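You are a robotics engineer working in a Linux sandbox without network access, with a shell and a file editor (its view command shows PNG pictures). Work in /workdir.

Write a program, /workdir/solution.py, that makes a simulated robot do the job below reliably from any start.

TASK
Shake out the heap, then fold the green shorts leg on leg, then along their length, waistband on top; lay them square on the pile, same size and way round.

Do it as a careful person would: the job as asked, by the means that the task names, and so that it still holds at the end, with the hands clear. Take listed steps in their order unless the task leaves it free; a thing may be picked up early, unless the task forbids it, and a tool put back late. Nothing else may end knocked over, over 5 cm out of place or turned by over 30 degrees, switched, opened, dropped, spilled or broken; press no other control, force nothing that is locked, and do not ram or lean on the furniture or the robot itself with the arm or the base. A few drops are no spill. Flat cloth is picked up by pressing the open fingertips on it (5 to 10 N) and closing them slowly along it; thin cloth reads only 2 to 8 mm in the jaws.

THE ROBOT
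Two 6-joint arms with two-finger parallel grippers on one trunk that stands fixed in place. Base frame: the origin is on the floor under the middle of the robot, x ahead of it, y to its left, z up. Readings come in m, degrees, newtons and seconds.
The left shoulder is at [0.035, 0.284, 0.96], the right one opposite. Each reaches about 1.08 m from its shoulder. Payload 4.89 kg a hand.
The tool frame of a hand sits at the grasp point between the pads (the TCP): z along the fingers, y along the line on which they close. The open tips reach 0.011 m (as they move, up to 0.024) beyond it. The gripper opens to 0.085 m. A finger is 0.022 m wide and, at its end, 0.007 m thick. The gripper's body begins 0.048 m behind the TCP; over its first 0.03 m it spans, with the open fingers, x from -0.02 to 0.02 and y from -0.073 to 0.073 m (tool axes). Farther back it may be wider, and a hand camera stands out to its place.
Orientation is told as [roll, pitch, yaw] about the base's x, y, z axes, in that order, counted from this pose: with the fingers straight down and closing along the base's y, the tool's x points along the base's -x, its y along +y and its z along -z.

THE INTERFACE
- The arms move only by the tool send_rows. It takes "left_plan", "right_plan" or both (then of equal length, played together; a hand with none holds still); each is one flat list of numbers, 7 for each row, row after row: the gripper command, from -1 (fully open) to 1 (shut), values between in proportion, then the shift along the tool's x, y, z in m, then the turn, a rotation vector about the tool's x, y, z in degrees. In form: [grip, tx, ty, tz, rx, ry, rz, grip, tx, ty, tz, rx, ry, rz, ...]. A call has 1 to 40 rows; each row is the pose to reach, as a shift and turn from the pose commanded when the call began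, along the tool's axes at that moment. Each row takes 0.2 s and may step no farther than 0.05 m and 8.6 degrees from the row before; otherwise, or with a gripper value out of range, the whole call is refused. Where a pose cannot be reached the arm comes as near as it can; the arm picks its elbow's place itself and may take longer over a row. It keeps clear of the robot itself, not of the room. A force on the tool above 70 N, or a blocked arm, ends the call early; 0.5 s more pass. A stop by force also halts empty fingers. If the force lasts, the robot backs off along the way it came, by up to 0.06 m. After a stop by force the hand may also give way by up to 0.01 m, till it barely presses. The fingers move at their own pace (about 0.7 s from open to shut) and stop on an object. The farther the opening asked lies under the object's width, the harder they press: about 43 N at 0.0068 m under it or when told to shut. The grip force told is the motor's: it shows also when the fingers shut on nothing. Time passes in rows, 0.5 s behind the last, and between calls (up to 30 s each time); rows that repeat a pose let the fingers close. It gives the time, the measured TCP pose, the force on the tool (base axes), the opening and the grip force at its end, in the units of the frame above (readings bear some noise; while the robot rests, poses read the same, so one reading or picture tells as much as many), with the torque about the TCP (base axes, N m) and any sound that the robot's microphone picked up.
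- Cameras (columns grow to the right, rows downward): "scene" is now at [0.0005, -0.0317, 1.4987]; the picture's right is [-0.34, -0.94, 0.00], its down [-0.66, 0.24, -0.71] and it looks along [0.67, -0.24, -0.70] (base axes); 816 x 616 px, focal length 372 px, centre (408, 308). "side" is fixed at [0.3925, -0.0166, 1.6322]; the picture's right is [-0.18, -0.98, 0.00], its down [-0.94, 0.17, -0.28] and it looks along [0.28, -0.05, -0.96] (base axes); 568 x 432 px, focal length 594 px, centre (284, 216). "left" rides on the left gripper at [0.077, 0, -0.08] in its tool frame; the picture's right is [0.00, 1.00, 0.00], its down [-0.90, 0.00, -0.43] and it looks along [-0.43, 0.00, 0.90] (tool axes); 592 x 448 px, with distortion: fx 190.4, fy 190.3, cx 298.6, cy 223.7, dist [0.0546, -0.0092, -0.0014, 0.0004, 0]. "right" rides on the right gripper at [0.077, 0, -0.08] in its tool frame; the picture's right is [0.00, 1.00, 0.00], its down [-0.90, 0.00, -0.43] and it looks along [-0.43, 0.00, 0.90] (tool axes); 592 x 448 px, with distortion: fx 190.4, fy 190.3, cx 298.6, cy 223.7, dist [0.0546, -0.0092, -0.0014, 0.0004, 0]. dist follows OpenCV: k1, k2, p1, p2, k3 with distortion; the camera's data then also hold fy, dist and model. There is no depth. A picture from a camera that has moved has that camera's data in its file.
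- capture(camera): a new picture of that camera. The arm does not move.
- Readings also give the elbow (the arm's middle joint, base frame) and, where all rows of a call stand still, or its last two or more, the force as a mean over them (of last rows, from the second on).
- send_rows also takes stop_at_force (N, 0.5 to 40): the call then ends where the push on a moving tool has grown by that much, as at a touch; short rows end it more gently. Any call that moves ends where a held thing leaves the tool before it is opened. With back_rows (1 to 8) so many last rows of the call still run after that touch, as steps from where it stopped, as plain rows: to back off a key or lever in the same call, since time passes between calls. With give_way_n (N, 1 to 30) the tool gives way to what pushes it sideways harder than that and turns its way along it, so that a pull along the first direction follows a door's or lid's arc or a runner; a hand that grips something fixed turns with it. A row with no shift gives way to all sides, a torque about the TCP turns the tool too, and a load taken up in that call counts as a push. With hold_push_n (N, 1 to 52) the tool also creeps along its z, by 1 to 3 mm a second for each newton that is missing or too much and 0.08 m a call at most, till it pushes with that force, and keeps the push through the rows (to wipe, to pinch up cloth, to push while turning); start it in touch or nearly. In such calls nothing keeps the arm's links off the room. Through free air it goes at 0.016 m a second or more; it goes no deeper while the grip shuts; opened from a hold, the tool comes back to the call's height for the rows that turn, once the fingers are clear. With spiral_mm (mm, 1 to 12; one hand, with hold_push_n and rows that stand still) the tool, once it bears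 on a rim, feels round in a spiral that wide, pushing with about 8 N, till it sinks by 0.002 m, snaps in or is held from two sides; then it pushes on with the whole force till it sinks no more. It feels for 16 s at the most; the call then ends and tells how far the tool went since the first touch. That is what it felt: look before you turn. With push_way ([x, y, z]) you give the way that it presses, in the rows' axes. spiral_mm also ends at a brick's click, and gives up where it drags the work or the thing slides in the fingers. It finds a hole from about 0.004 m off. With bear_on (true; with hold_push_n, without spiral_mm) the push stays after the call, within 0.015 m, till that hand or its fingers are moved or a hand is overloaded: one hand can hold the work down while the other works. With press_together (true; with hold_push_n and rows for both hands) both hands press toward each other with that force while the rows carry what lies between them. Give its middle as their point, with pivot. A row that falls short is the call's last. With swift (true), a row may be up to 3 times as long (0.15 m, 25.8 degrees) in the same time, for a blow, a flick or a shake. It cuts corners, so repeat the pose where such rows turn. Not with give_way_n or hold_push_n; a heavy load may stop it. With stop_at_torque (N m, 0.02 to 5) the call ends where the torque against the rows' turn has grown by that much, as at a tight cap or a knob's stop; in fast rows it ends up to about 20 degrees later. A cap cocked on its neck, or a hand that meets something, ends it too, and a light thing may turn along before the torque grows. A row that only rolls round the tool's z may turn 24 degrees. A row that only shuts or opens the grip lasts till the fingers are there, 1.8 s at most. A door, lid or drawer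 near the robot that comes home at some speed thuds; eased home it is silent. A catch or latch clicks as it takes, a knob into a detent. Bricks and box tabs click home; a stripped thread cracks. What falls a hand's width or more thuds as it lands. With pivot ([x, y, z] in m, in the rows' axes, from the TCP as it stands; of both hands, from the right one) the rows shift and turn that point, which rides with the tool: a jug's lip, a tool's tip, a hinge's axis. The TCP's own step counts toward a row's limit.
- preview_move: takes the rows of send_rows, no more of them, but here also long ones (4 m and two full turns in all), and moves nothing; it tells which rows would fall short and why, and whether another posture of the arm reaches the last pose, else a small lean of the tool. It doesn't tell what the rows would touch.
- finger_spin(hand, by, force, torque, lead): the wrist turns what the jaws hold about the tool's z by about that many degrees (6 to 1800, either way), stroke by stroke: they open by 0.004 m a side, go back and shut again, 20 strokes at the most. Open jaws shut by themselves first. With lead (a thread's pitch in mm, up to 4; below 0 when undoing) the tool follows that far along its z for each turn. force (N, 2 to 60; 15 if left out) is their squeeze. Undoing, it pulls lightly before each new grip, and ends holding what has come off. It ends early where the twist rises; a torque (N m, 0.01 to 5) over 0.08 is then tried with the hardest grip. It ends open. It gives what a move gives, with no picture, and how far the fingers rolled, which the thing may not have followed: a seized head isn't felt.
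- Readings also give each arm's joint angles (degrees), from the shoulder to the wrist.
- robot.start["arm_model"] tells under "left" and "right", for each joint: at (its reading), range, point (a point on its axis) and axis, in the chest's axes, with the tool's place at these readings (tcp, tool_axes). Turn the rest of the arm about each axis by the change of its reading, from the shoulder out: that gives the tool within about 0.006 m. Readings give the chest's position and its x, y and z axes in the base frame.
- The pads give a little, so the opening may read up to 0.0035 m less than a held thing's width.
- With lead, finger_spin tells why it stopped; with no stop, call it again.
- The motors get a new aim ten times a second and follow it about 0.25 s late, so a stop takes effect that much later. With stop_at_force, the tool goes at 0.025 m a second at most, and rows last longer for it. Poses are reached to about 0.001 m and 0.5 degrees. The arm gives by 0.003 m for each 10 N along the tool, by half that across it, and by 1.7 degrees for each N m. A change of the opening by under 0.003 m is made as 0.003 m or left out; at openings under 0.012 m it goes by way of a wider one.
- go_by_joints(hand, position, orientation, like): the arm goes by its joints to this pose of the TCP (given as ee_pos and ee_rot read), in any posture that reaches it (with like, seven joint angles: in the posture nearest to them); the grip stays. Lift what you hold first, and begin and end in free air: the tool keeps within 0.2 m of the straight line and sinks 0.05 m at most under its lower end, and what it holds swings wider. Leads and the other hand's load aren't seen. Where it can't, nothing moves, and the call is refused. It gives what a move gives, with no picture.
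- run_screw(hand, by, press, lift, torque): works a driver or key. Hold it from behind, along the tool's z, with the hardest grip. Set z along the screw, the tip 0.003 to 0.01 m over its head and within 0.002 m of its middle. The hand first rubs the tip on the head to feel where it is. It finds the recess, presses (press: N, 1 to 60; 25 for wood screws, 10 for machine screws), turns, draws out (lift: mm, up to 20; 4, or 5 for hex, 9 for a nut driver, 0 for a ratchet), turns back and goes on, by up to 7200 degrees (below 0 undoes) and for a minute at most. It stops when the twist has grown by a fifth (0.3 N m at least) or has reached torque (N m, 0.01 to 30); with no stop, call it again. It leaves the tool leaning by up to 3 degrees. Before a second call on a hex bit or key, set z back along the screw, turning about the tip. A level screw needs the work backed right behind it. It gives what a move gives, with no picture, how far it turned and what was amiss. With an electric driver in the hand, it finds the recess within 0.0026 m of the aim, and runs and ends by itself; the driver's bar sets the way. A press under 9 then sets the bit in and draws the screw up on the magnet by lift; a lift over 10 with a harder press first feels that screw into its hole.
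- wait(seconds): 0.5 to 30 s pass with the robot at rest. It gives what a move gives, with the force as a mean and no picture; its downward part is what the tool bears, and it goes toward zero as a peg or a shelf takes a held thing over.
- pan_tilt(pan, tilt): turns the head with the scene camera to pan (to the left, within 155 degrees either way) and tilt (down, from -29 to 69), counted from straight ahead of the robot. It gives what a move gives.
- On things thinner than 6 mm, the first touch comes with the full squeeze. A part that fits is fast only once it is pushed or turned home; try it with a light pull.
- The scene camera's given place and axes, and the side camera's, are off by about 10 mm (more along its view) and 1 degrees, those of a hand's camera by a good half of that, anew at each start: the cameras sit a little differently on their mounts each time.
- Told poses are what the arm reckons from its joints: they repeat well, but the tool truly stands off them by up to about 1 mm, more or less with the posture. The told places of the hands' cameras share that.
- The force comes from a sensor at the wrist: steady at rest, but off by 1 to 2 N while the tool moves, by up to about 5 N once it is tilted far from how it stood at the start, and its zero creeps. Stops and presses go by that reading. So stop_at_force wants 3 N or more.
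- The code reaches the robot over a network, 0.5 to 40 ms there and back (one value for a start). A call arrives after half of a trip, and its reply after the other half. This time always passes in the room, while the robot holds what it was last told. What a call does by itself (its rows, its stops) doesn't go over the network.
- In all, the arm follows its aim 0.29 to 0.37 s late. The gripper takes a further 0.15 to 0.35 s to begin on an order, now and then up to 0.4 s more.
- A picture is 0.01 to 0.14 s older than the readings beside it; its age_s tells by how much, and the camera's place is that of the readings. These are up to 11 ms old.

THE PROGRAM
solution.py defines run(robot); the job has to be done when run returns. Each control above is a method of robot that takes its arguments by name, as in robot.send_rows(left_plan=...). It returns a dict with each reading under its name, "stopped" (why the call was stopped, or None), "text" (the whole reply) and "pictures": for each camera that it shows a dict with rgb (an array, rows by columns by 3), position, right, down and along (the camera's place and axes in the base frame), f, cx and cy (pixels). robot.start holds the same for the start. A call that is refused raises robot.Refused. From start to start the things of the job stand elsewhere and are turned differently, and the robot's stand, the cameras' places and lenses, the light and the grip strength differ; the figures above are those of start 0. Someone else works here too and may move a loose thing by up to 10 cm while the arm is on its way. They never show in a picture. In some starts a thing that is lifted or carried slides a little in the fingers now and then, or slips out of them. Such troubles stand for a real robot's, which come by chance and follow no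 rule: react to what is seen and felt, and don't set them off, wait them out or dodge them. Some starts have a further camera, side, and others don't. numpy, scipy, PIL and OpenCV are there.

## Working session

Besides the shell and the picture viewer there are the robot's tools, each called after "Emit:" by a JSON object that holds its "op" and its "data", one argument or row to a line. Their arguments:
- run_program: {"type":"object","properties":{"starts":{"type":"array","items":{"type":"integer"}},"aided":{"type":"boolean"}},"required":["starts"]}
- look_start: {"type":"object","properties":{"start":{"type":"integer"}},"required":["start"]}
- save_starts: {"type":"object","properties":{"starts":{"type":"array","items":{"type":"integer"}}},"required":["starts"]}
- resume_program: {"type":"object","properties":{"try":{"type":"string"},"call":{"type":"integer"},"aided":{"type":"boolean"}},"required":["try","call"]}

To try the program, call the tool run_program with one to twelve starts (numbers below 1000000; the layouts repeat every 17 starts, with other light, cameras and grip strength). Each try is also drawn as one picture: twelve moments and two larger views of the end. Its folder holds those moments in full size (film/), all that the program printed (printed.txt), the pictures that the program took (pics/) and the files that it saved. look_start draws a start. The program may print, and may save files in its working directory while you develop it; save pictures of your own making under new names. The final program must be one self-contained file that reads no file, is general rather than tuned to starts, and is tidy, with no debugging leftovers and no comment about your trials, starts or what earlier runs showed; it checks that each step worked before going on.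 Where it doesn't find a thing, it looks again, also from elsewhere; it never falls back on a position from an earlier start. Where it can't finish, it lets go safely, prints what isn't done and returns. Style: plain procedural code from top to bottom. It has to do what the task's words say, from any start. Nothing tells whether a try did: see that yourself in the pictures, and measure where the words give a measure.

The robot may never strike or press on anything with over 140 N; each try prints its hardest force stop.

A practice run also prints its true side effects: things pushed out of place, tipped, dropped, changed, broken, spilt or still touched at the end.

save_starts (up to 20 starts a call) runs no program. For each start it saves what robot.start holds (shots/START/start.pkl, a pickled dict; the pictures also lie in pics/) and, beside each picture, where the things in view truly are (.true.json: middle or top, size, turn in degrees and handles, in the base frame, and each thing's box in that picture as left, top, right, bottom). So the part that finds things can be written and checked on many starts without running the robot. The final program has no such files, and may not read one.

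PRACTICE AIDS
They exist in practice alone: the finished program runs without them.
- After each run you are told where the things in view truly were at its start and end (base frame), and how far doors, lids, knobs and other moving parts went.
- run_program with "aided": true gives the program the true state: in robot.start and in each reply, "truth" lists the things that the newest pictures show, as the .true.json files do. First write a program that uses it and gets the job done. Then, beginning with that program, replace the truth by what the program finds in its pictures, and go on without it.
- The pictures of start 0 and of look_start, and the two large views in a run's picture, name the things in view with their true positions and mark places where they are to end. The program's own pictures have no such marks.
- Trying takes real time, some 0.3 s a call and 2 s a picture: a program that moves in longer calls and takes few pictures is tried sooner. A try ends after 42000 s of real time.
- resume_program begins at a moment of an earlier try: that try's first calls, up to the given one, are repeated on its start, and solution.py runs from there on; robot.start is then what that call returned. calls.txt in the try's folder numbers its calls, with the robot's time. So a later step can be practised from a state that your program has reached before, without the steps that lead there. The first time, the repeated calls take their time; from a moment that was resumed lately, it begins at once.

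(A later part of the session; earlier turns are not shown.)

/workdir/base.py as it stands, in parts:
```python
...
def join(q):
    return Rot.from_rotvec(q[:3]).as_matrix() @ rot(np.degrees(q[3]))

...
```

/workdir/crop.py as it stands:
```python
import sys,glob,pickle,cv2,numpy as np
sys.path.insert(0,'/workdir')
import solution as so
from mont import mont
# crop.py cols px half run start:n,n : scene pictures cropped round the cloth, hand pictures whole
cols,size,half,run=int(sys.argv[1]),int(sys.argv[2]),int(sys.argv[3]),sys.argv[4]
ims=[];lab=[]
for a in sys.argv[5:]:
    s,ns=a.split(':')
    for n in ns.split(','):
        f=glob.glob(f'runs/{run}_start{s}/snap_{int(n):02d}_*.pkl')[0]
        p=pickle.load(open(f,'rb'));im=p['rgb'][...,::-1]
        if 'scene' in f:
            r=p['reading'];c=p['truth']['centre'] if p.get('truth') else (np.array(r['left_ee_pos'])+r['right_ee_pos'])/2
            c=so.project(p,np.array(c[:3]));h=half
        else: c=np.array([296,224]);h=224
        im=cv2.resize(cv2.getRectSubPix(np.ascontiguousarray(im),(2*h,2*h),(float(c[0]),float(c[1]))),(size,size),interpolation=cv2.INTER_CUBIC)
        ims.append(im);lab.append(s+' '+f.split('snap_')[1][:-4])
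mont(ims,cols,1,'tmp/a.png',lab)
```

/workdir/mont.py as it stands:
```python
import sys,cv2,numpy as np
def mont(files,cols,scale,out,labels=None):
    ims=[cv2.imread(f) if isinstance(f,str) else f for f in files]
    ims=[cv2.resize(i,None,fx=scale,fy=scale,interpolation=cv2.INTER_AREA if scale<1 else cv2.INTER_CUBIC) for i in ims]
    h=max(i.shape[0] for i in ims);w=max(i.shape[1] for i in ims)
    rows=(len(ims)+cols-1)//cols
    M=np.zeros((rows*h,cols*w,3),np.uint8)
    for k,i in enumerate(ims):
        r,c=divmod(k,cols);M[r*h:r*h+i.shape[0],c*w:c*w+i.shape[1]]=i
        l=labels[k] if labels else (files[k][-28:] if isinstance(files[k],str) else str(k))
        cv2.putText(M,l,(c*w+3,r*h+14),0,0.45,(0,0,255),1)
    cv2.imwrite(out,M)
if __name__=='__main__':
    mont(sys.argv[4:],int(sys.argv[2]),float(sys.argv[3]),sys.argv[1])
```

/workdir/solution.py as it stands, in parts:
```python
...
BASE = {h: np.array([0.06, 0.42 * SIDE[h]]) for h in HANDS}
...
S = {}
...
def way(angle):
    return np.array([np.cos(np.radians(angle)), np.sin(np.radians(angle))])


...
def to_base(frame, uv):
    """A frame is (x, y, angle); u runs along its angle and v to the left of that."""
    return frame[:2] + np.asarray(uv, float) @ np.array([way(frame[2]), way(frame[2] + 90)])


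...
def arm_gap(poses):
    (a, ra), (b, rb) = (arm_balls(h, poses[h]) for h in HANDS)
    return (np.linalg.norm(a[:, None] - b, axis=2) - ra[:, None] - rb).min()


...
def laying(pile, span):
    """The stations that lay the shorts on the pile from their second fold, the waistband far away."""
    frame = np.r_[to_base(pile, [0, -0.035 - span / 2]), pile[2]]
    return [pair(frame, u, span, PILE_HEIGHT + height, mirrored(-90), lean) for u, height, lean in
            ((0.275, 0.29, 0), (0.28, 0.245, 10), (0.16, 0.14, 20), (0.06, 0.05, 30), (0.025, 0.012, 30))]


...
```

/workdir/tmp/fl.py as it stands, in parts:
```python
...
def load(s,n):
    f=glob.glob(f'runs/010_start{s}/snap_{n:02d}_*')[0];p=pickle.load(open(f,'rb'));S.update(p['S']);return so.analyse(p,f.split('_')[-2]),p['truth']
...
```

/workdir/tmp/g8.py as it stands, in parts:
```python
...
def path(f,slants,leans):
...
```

View /workdir/tmp/a.png

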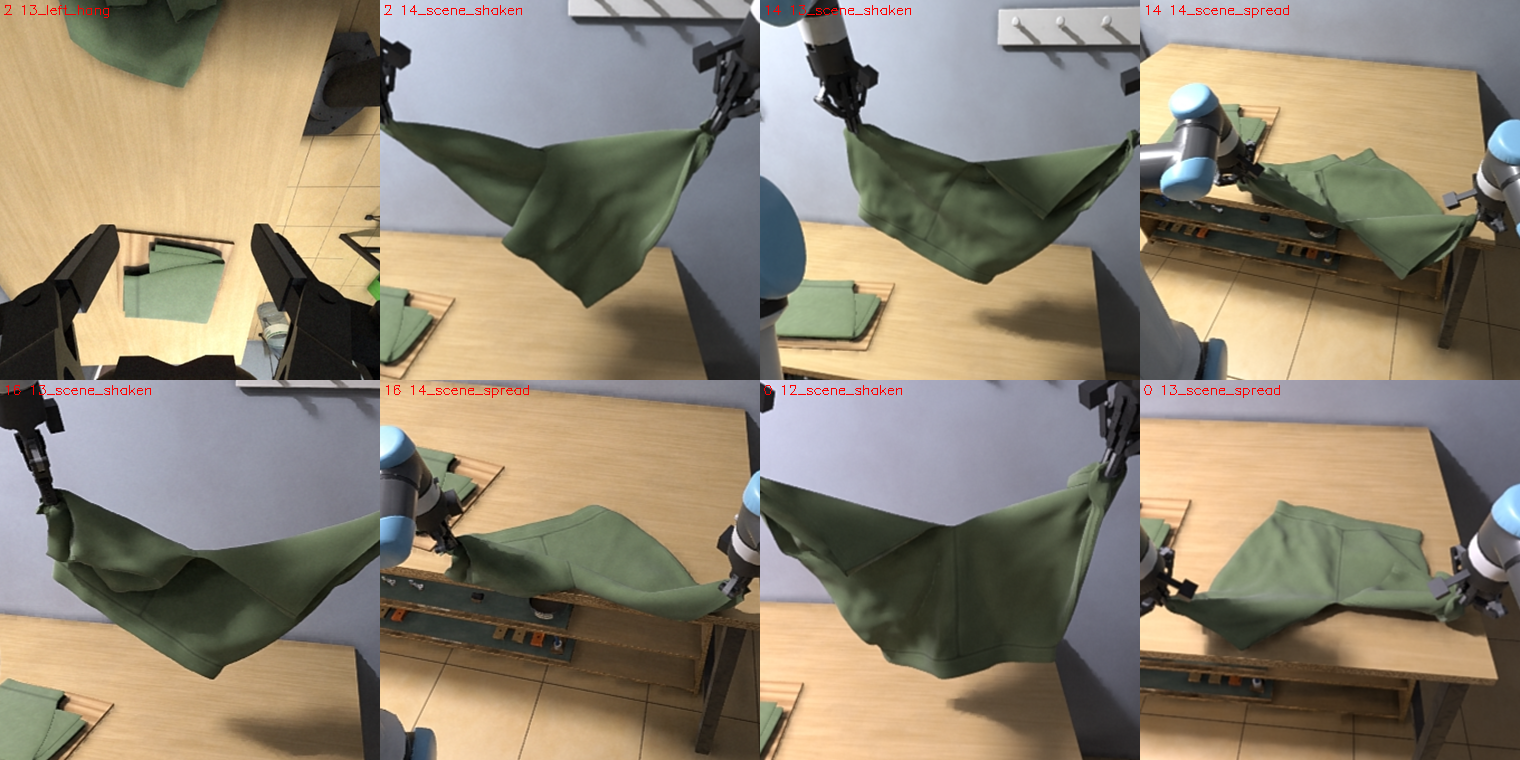

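```bash
cd /workdir; for s in 12 13; do echo == $s; grep -h "^\[survey\|^\[places\|^\[pile\|^\[pushed\|^\[stacking\|^\[see half\|^\[trouble\|^\[see flat" runs/016_start$s/log.txt | sed 's/\] real.*//' | cut -c1-250; done; python mock3.py 0,1,2,3,4,5,6,7,8,9,10,11,12,13,14,15,16 trg 2>&1 | cut -c1-200 | grep -v "fold plan" | head -60; cp tmp/a.png tmp/b.png; python crop.py 3 448 200 016 1:32,34 13:27
```

```text
== 12
[pile [  0.912   0.546 -28.986] 0.0078
[pile [  0.921   0.543 -28.735] 0.0069
[survey level 0.74 pile [  0.916   0.543 -28.735] edges [(135, -0.2), (-135, -0.13), (-45, 0.97)] work [ 0.5631823  -0.07407111]
[places [(2.8, [0.86, 0.02, 25.0])]
[pile [  0.915   0.541 -28.332] 0.0071
[see flat 0.224
[see half [9.0100e-01 1.0000e-02 2.1045e+01] [0.172 0.257 0.275] 0.110
[stacking cost 0.20
[pile [  0.915   0.542 -28.453] 0.0072
[pushed [-0.092 -0.087]
[pile [  0.862   0.458 -28.392] 0.0068
[trouble stopped in row 1 (left hand): the force on the tool passed its limit at 95 N (the readings are from after the stop); the commanded pose is now the measured one
== 13
[pile [ 0.379  0.922 -9.081] 0.0101
[pile [ 0.378  0.921 -9.271] 0.0101
[survey level 0.75 pile [ 0.379  0.922 -9.271] edges [(0, 1.02), (180, -0.25), (-90, 0.03)] work [0.57599116 0.19433625]
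[places [(0.9, [0.78, 0.33, 10.0]), (1.6, [0.79, 0.35, 10.0]), (1.7, [0.78, 0.36, 10.0]), (1.8, [0.78, 0.36, 10.0]), (2.0, [0.78, 0.36, 10.0])]
[pile [ 0.379  0.922 -9.312] 0.0103
[see flat 0.210
[see half [ 0.766  0.331 14.312] [0.166 0.237 0.24 ] 0.097
[stacking cost 1.95
[pile [ 0.378  0.922 -9.069] 0.0104
[pushed [ 0.1   -0.381]
[pile [ 0.46   0.368 -1.246] 0.0683
[pile [0.458 0.357 0.068] 0.0714
[see half [ 0.759  0.184 -1.863] [0.118 0.215 0.138] 0.076
[trouble the legs do not lie on each other
    look stacking cost 0.20
0 trg t 200 calls 94 [16, 16, 29, 33, 97, 18, 13, 18] flat [0.92 0.1  5.  ] aside 0.00 offset [0. 0.] gaps {}
    look stacking cost 0.10
1 trg t 209 calls 99 [15, 27, 29, 33, 96, 19, 13, 17] flat [0.95 0.17 0.  ] aside 0.15 offset [0. 0.] gaps {'fold_ont': 0.04}
    look stacking cost 0.06
2 trg t 211 calls 99 [16, 28, 29, 33, 97, 19, 13, 17] flat [0.96 0.08 0.  ] aside 0.20 offset [0. 0.] gaps {}
    look stacking cost 0.09
3 trg t 211 calls 99 [15, 29, 30, 33, 96, 19, 13, 17] flat [0.94 0.08 0.  ] aside 0.20 offset [-0.  0.] gaps {'fold_leg': 0.04}
    look stacking cost 0.26
4 trg t 202 calls 94 [16, 14, 30, 33, 96, 19, 13, 18] flat [ 0.83  0.13 20.  ] aside 0.00 offset [ 0. -0.] gaps {'fold_ont': 0.02}
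    look stacking cost 0.15
5 trg t 199 calls 94 [15, 15, 29, 33, 97, 19, 13, 18] flat [0.91 0.07 0.  ] aside 0.00 offset [0. 0.] gaps {}
    look stacking cost 0.42
6 trg t 222 calls 103 [15, 31, 30, 33, 97, 19, 13, 17] flat [ 0.95  0.06 -5.  ] aside 0.00 offset [0. 0.] gaps {}
    look stacking cost 0.23
7 trg t 224 calls 104 [15, 42, 30, 33, 97, 19, 13, 18] flat [0.94 0.11 0.  ] aside 0.15 offset [ 0. -0.] gaps {'fold_leg': 0.04}
    look stacking cost 0.18
8 trg t 201 calls 94 [16, 15, 30, 33, 97, 18, 13, 18] flat [0.91 0.   0.  ] aside 0.00 offset [0. 0.] gaps {'fold_leg': 0.05}
    look stacking cost 0.11
9 trg t 210 calls 99 [16, 28, 29, 33, 96, 19, 13, 17] flat [0.94 0.1  0.  ] aside 0.20 offset [ 0. -0.] gaps {'fold_leg': 0.04}
    look stacking cost 0.12
10 trg t 211 calls 99 [17, 28, 29, 32, 94, 19, 13, 17] flat [ 0.77  0.   25.  ] aside 0.15 offset [0. 0.] gaps {}
    look stacking cost 0.23
11 trg t 202 calls 94 [16, 14, 30, 33, 95, 19, 13, 18] flat [ 0.85  0.17 25.  ] aside 0.00 offset [0. 0.] gaps {'fold_ont': 0.02}
    look stacking cost 0.20
12 trg t 201 calls 94 [16, 15, 30, 33, 97, 19, 13, 18] flat [ 0.86  0.01 25.  ] aside 0.00 offset [ 0. -0.] gaps {}
    look stacking cost 1.20
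13 trg t 221 calls 105 [16, 27, 30, 33, 96, 19, 13, 17] flat [ 0.78  0.34 10.  ] aside 0.00 offset [0. 0.] gaps {'fold_leg': 0.05, 'fold_ont': 0.02}
    look stacking cost 0.42
14 trg t 236 calls 109 [16, 43, 30, 34, 98, 19, 13, 17] flat [0.99 0.15 0.  ] aside 0.15 offset [0. 0.] gaps {'fold_leg': 0.05}
    look stacking cost 0.33
15 trg t 212 calls 99 [15, 28, 30, 33, 97, 18, 13, 17] flat [ 0.85  0.25 10.  ] aside 0.15 offset [-0. -0.] gaps {}
    look stacking cost 0.24
16 trg t 212 calls 99 [15, 27, 30, 33, 98, 19, 13, 17] flat [0.99 0.15 0.  ] aside 0.10 offset [0. 0.] gaps {}
```

View /workdir/tmp/b.png

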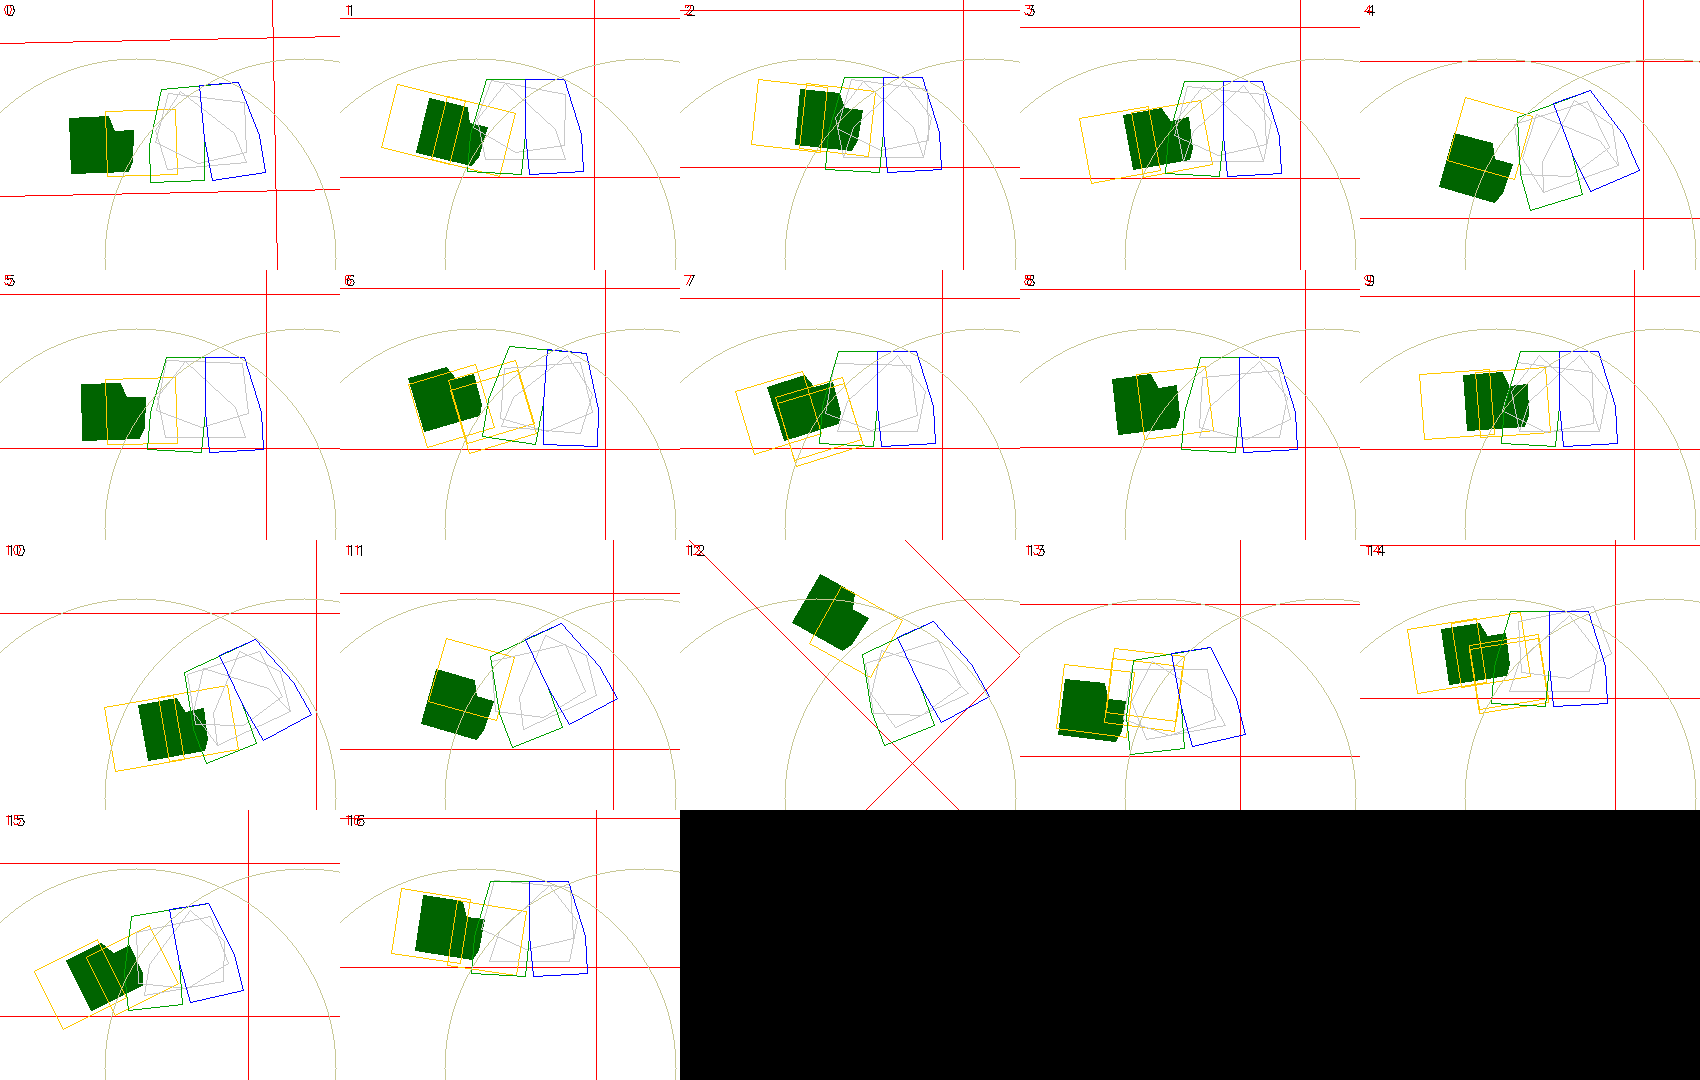

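View /workdir/tmp/a.png

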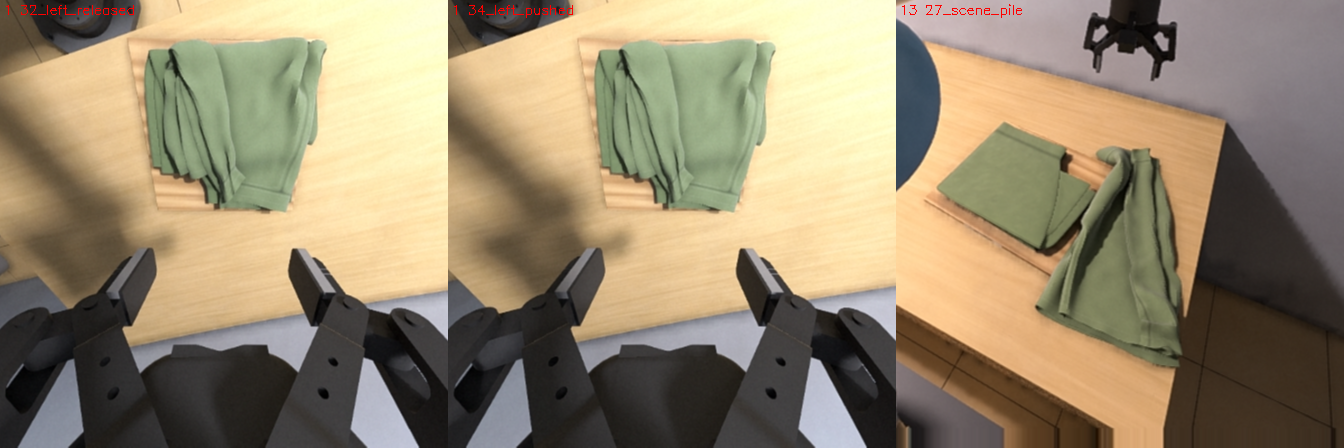

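```bash
cd /workdir; cat > tmp/st.py <<'EOF'
import sys,glob,pickle,numpy as np
sys.path.insert(0,'/workdir')
import solution as so
from solution import *
for run in sys.argv[1:]:
    p=pickle.load(open(sorted(glob.glob(f'/workdir/runs/{run}/snap_07_*'))[0],'rb'));S.update(p['S']);home=S['pile'].copy();print(run,home)
    print('u\\v  ',' '.join('%5.2f'%v for v in np.arange(-0.08,-0.41,-0.04)))
    for u in np.arange(0.28,-0.13,-0.04):
        row=[]
        for v in np.arange(-0.08,-0.41,-0.04):
            pile=np.r_[to_base(home,[u,v]),home[2]]
            reach=np.linalg.norm(to_base(pile,[0.28,-0.255])-BASE['right'])
            if reach>1.08: row.append('    .');continue
            st=laying(pile,0.22);st.append({h:pose+np.r_[-0.04*way(pile[2]),0.025,0,0,0] for h,pose in st[-1].items()})
            g=[arm_gap(s) for s in st];lean=min(pose[4:]@way(pile[2]) for pose in st[-1].values())
            row.append('%3d%d%s'%(min(g)*1000,np.argmin(g),'L' if lean<5 else 'r' if reach>1.04 else ' '))
        print('%5.2f'%u,' '.join(row))
EOF
python tmp/st.py 016_start13 016_start4
```

```text
016_start13 [ 0.37865963  0.92198431 -9.31197119]
u\v   -0.08 -0.12 -0.16 -0.20 -0.24 -0.28 -0.32 -0.36 -0.40
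 0.28     .     .     .     .     . 1045r 1175  1295  1343 
 0.24     .     .     .     .  605r  705r  825   935  1085 
 0.20     .     .     .     .  255r  365   425   545   725 
 0.16     .     .     . -175r  -65   -45    35   175   375 
 0.12     .     .     . -475r -445  -455  -345  -165    55 
 0.08     .     . -835r -845  -805  -845  -645  -415  -185 
 0.04     .     . -884r -834  -845  -825  -855  -665  -165 
 0.00     . -725r -883  -873  -813  -1015  -745  -553  -245L
-0.04     . -683r -714  -693  -773  -784  -803  -603L -383L
-0.08     . -663r -573  -613  -723  -1003  -753  -503L -263L
-0.12 -593r -453  -732  -732  -652  -683  -543  -293L -112L
016_start4 [  0.411208     0.70824742 -15.76519127]
u\v   -0.08 -0.12 -0.16 -0.20 -0.24 -0.28 -0.32 -0.36 -0.40
 0.28 1285  1325  1343  1343  1343  1343  1343  1343  1343 
 0.24  945  1015  1095  1225  1343  1343  1343  1343  1343 
 0.20  605   645   725   855  1025  1245  1343  1343  1343 
 0.16  225   245   335   485   685   915  1185  1344  1345 
 0.12 -185  -165   -55   125   355   605   895  1225  1343 
 0.08 -595  -555  -395  -185    45   305   615   965  1233 
 0.04 -975  -905  -785  -345  -135   105   385   775  1125 
 0.00 -784  -945  -715  -515   -15   145   205L  565L  995L
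-0.04 -915  -874  -793  -543  -124L  133L  235L  465L  855L
-0.08 -733  -913  -713  -453L -223L  174L  253L  613L  745L
-0.12 -853  -843  -573  -343L -103L  -83L  193L  493L  745L
```

```bash
cd /workdir; python crop.py 4 448 110 016 0:18,19,20,22 3:21,22,23,25 3:30,32,33,35
```

```text
(no output)
```

View /workdir/tmp/a.png

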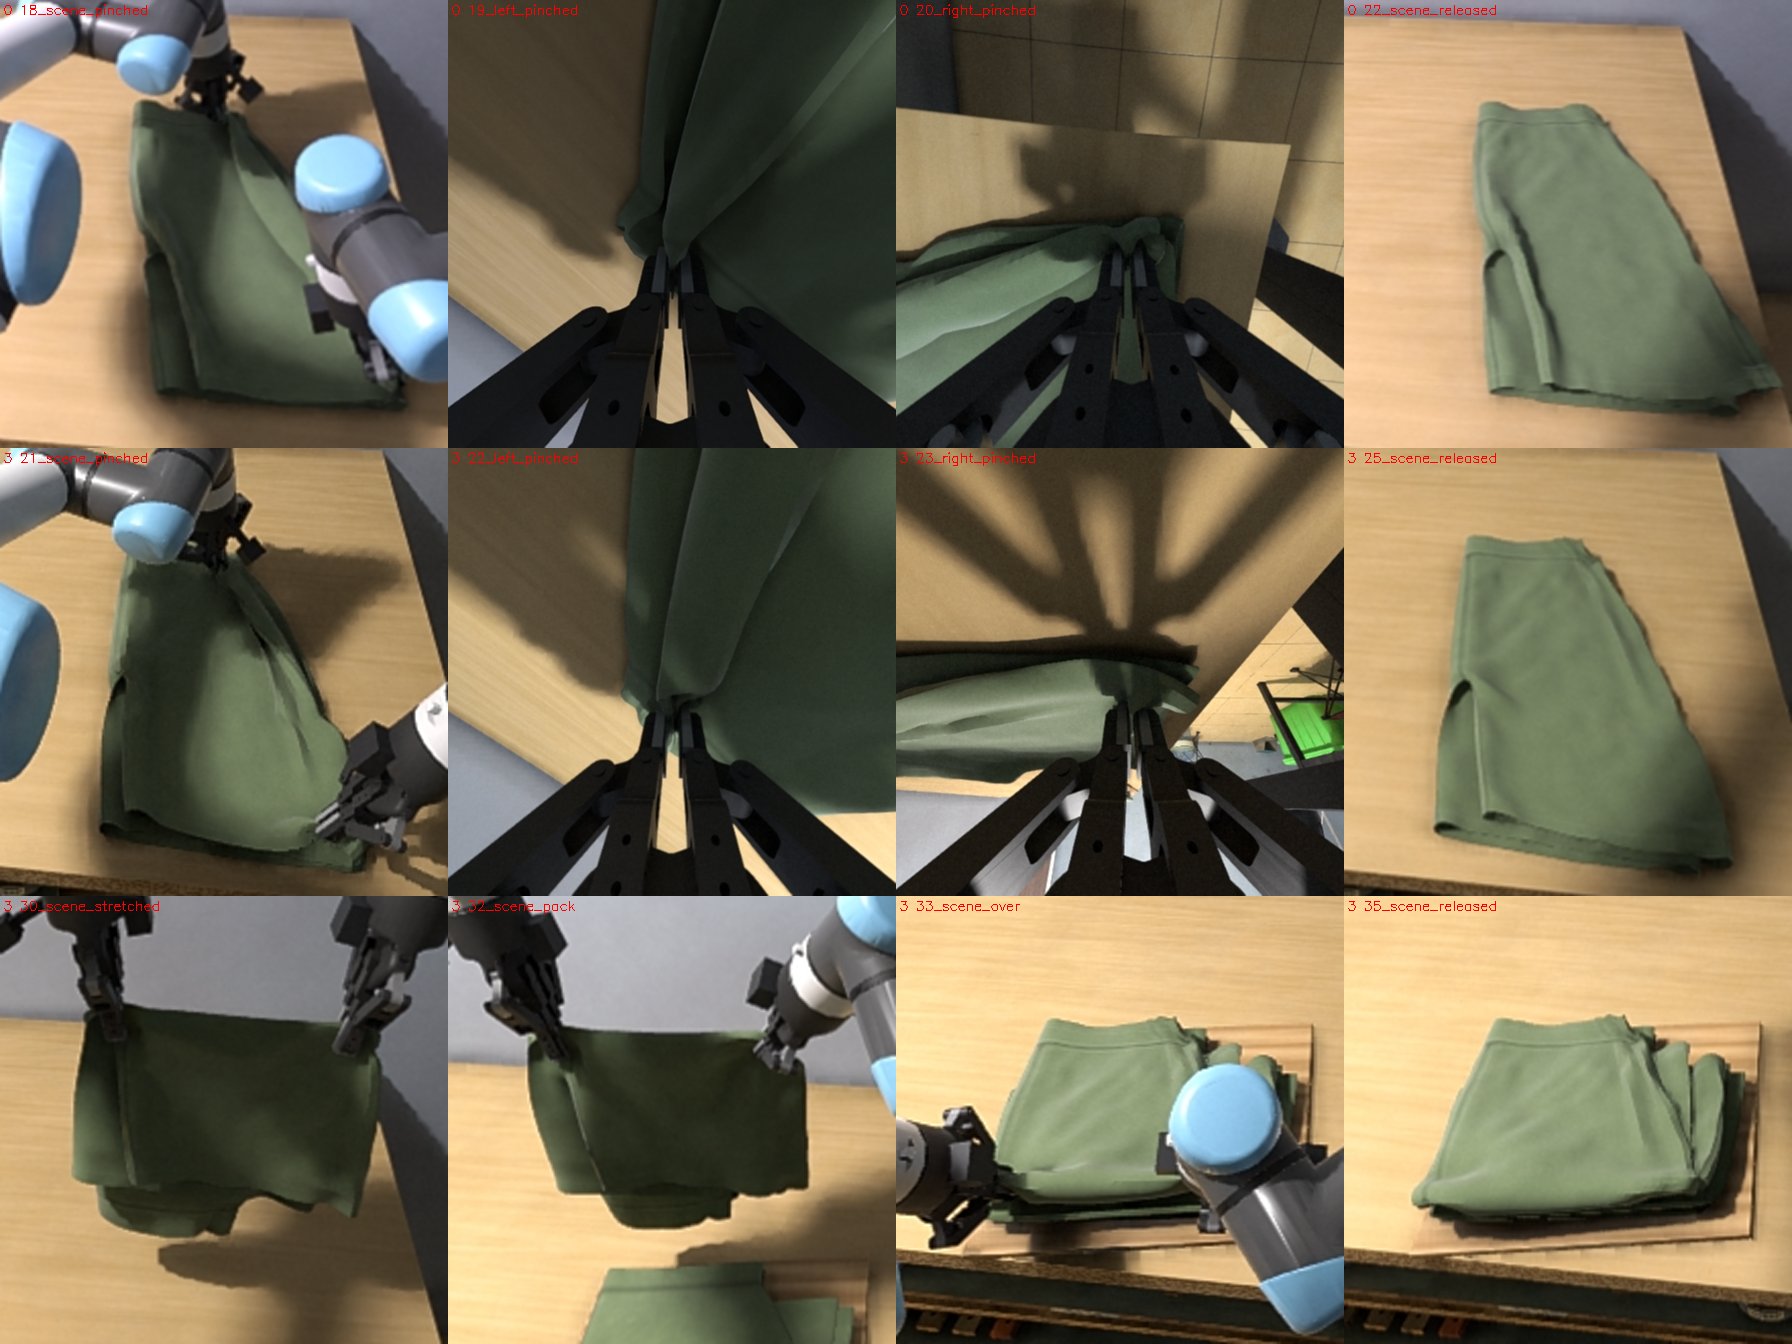

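```bash
cd /workdir; python tv.py 4 360 016 1:18,26,32p 12:18 4:17,25,31p 13:17 10:21,29,35p 3:18; cp tmp/a.png tmp/b.png; python crop.py 6 300 100 016 1:28,30,31 4:27,29,30 10:31,33,34 7:31,33,34
```

```text
(no output)
```

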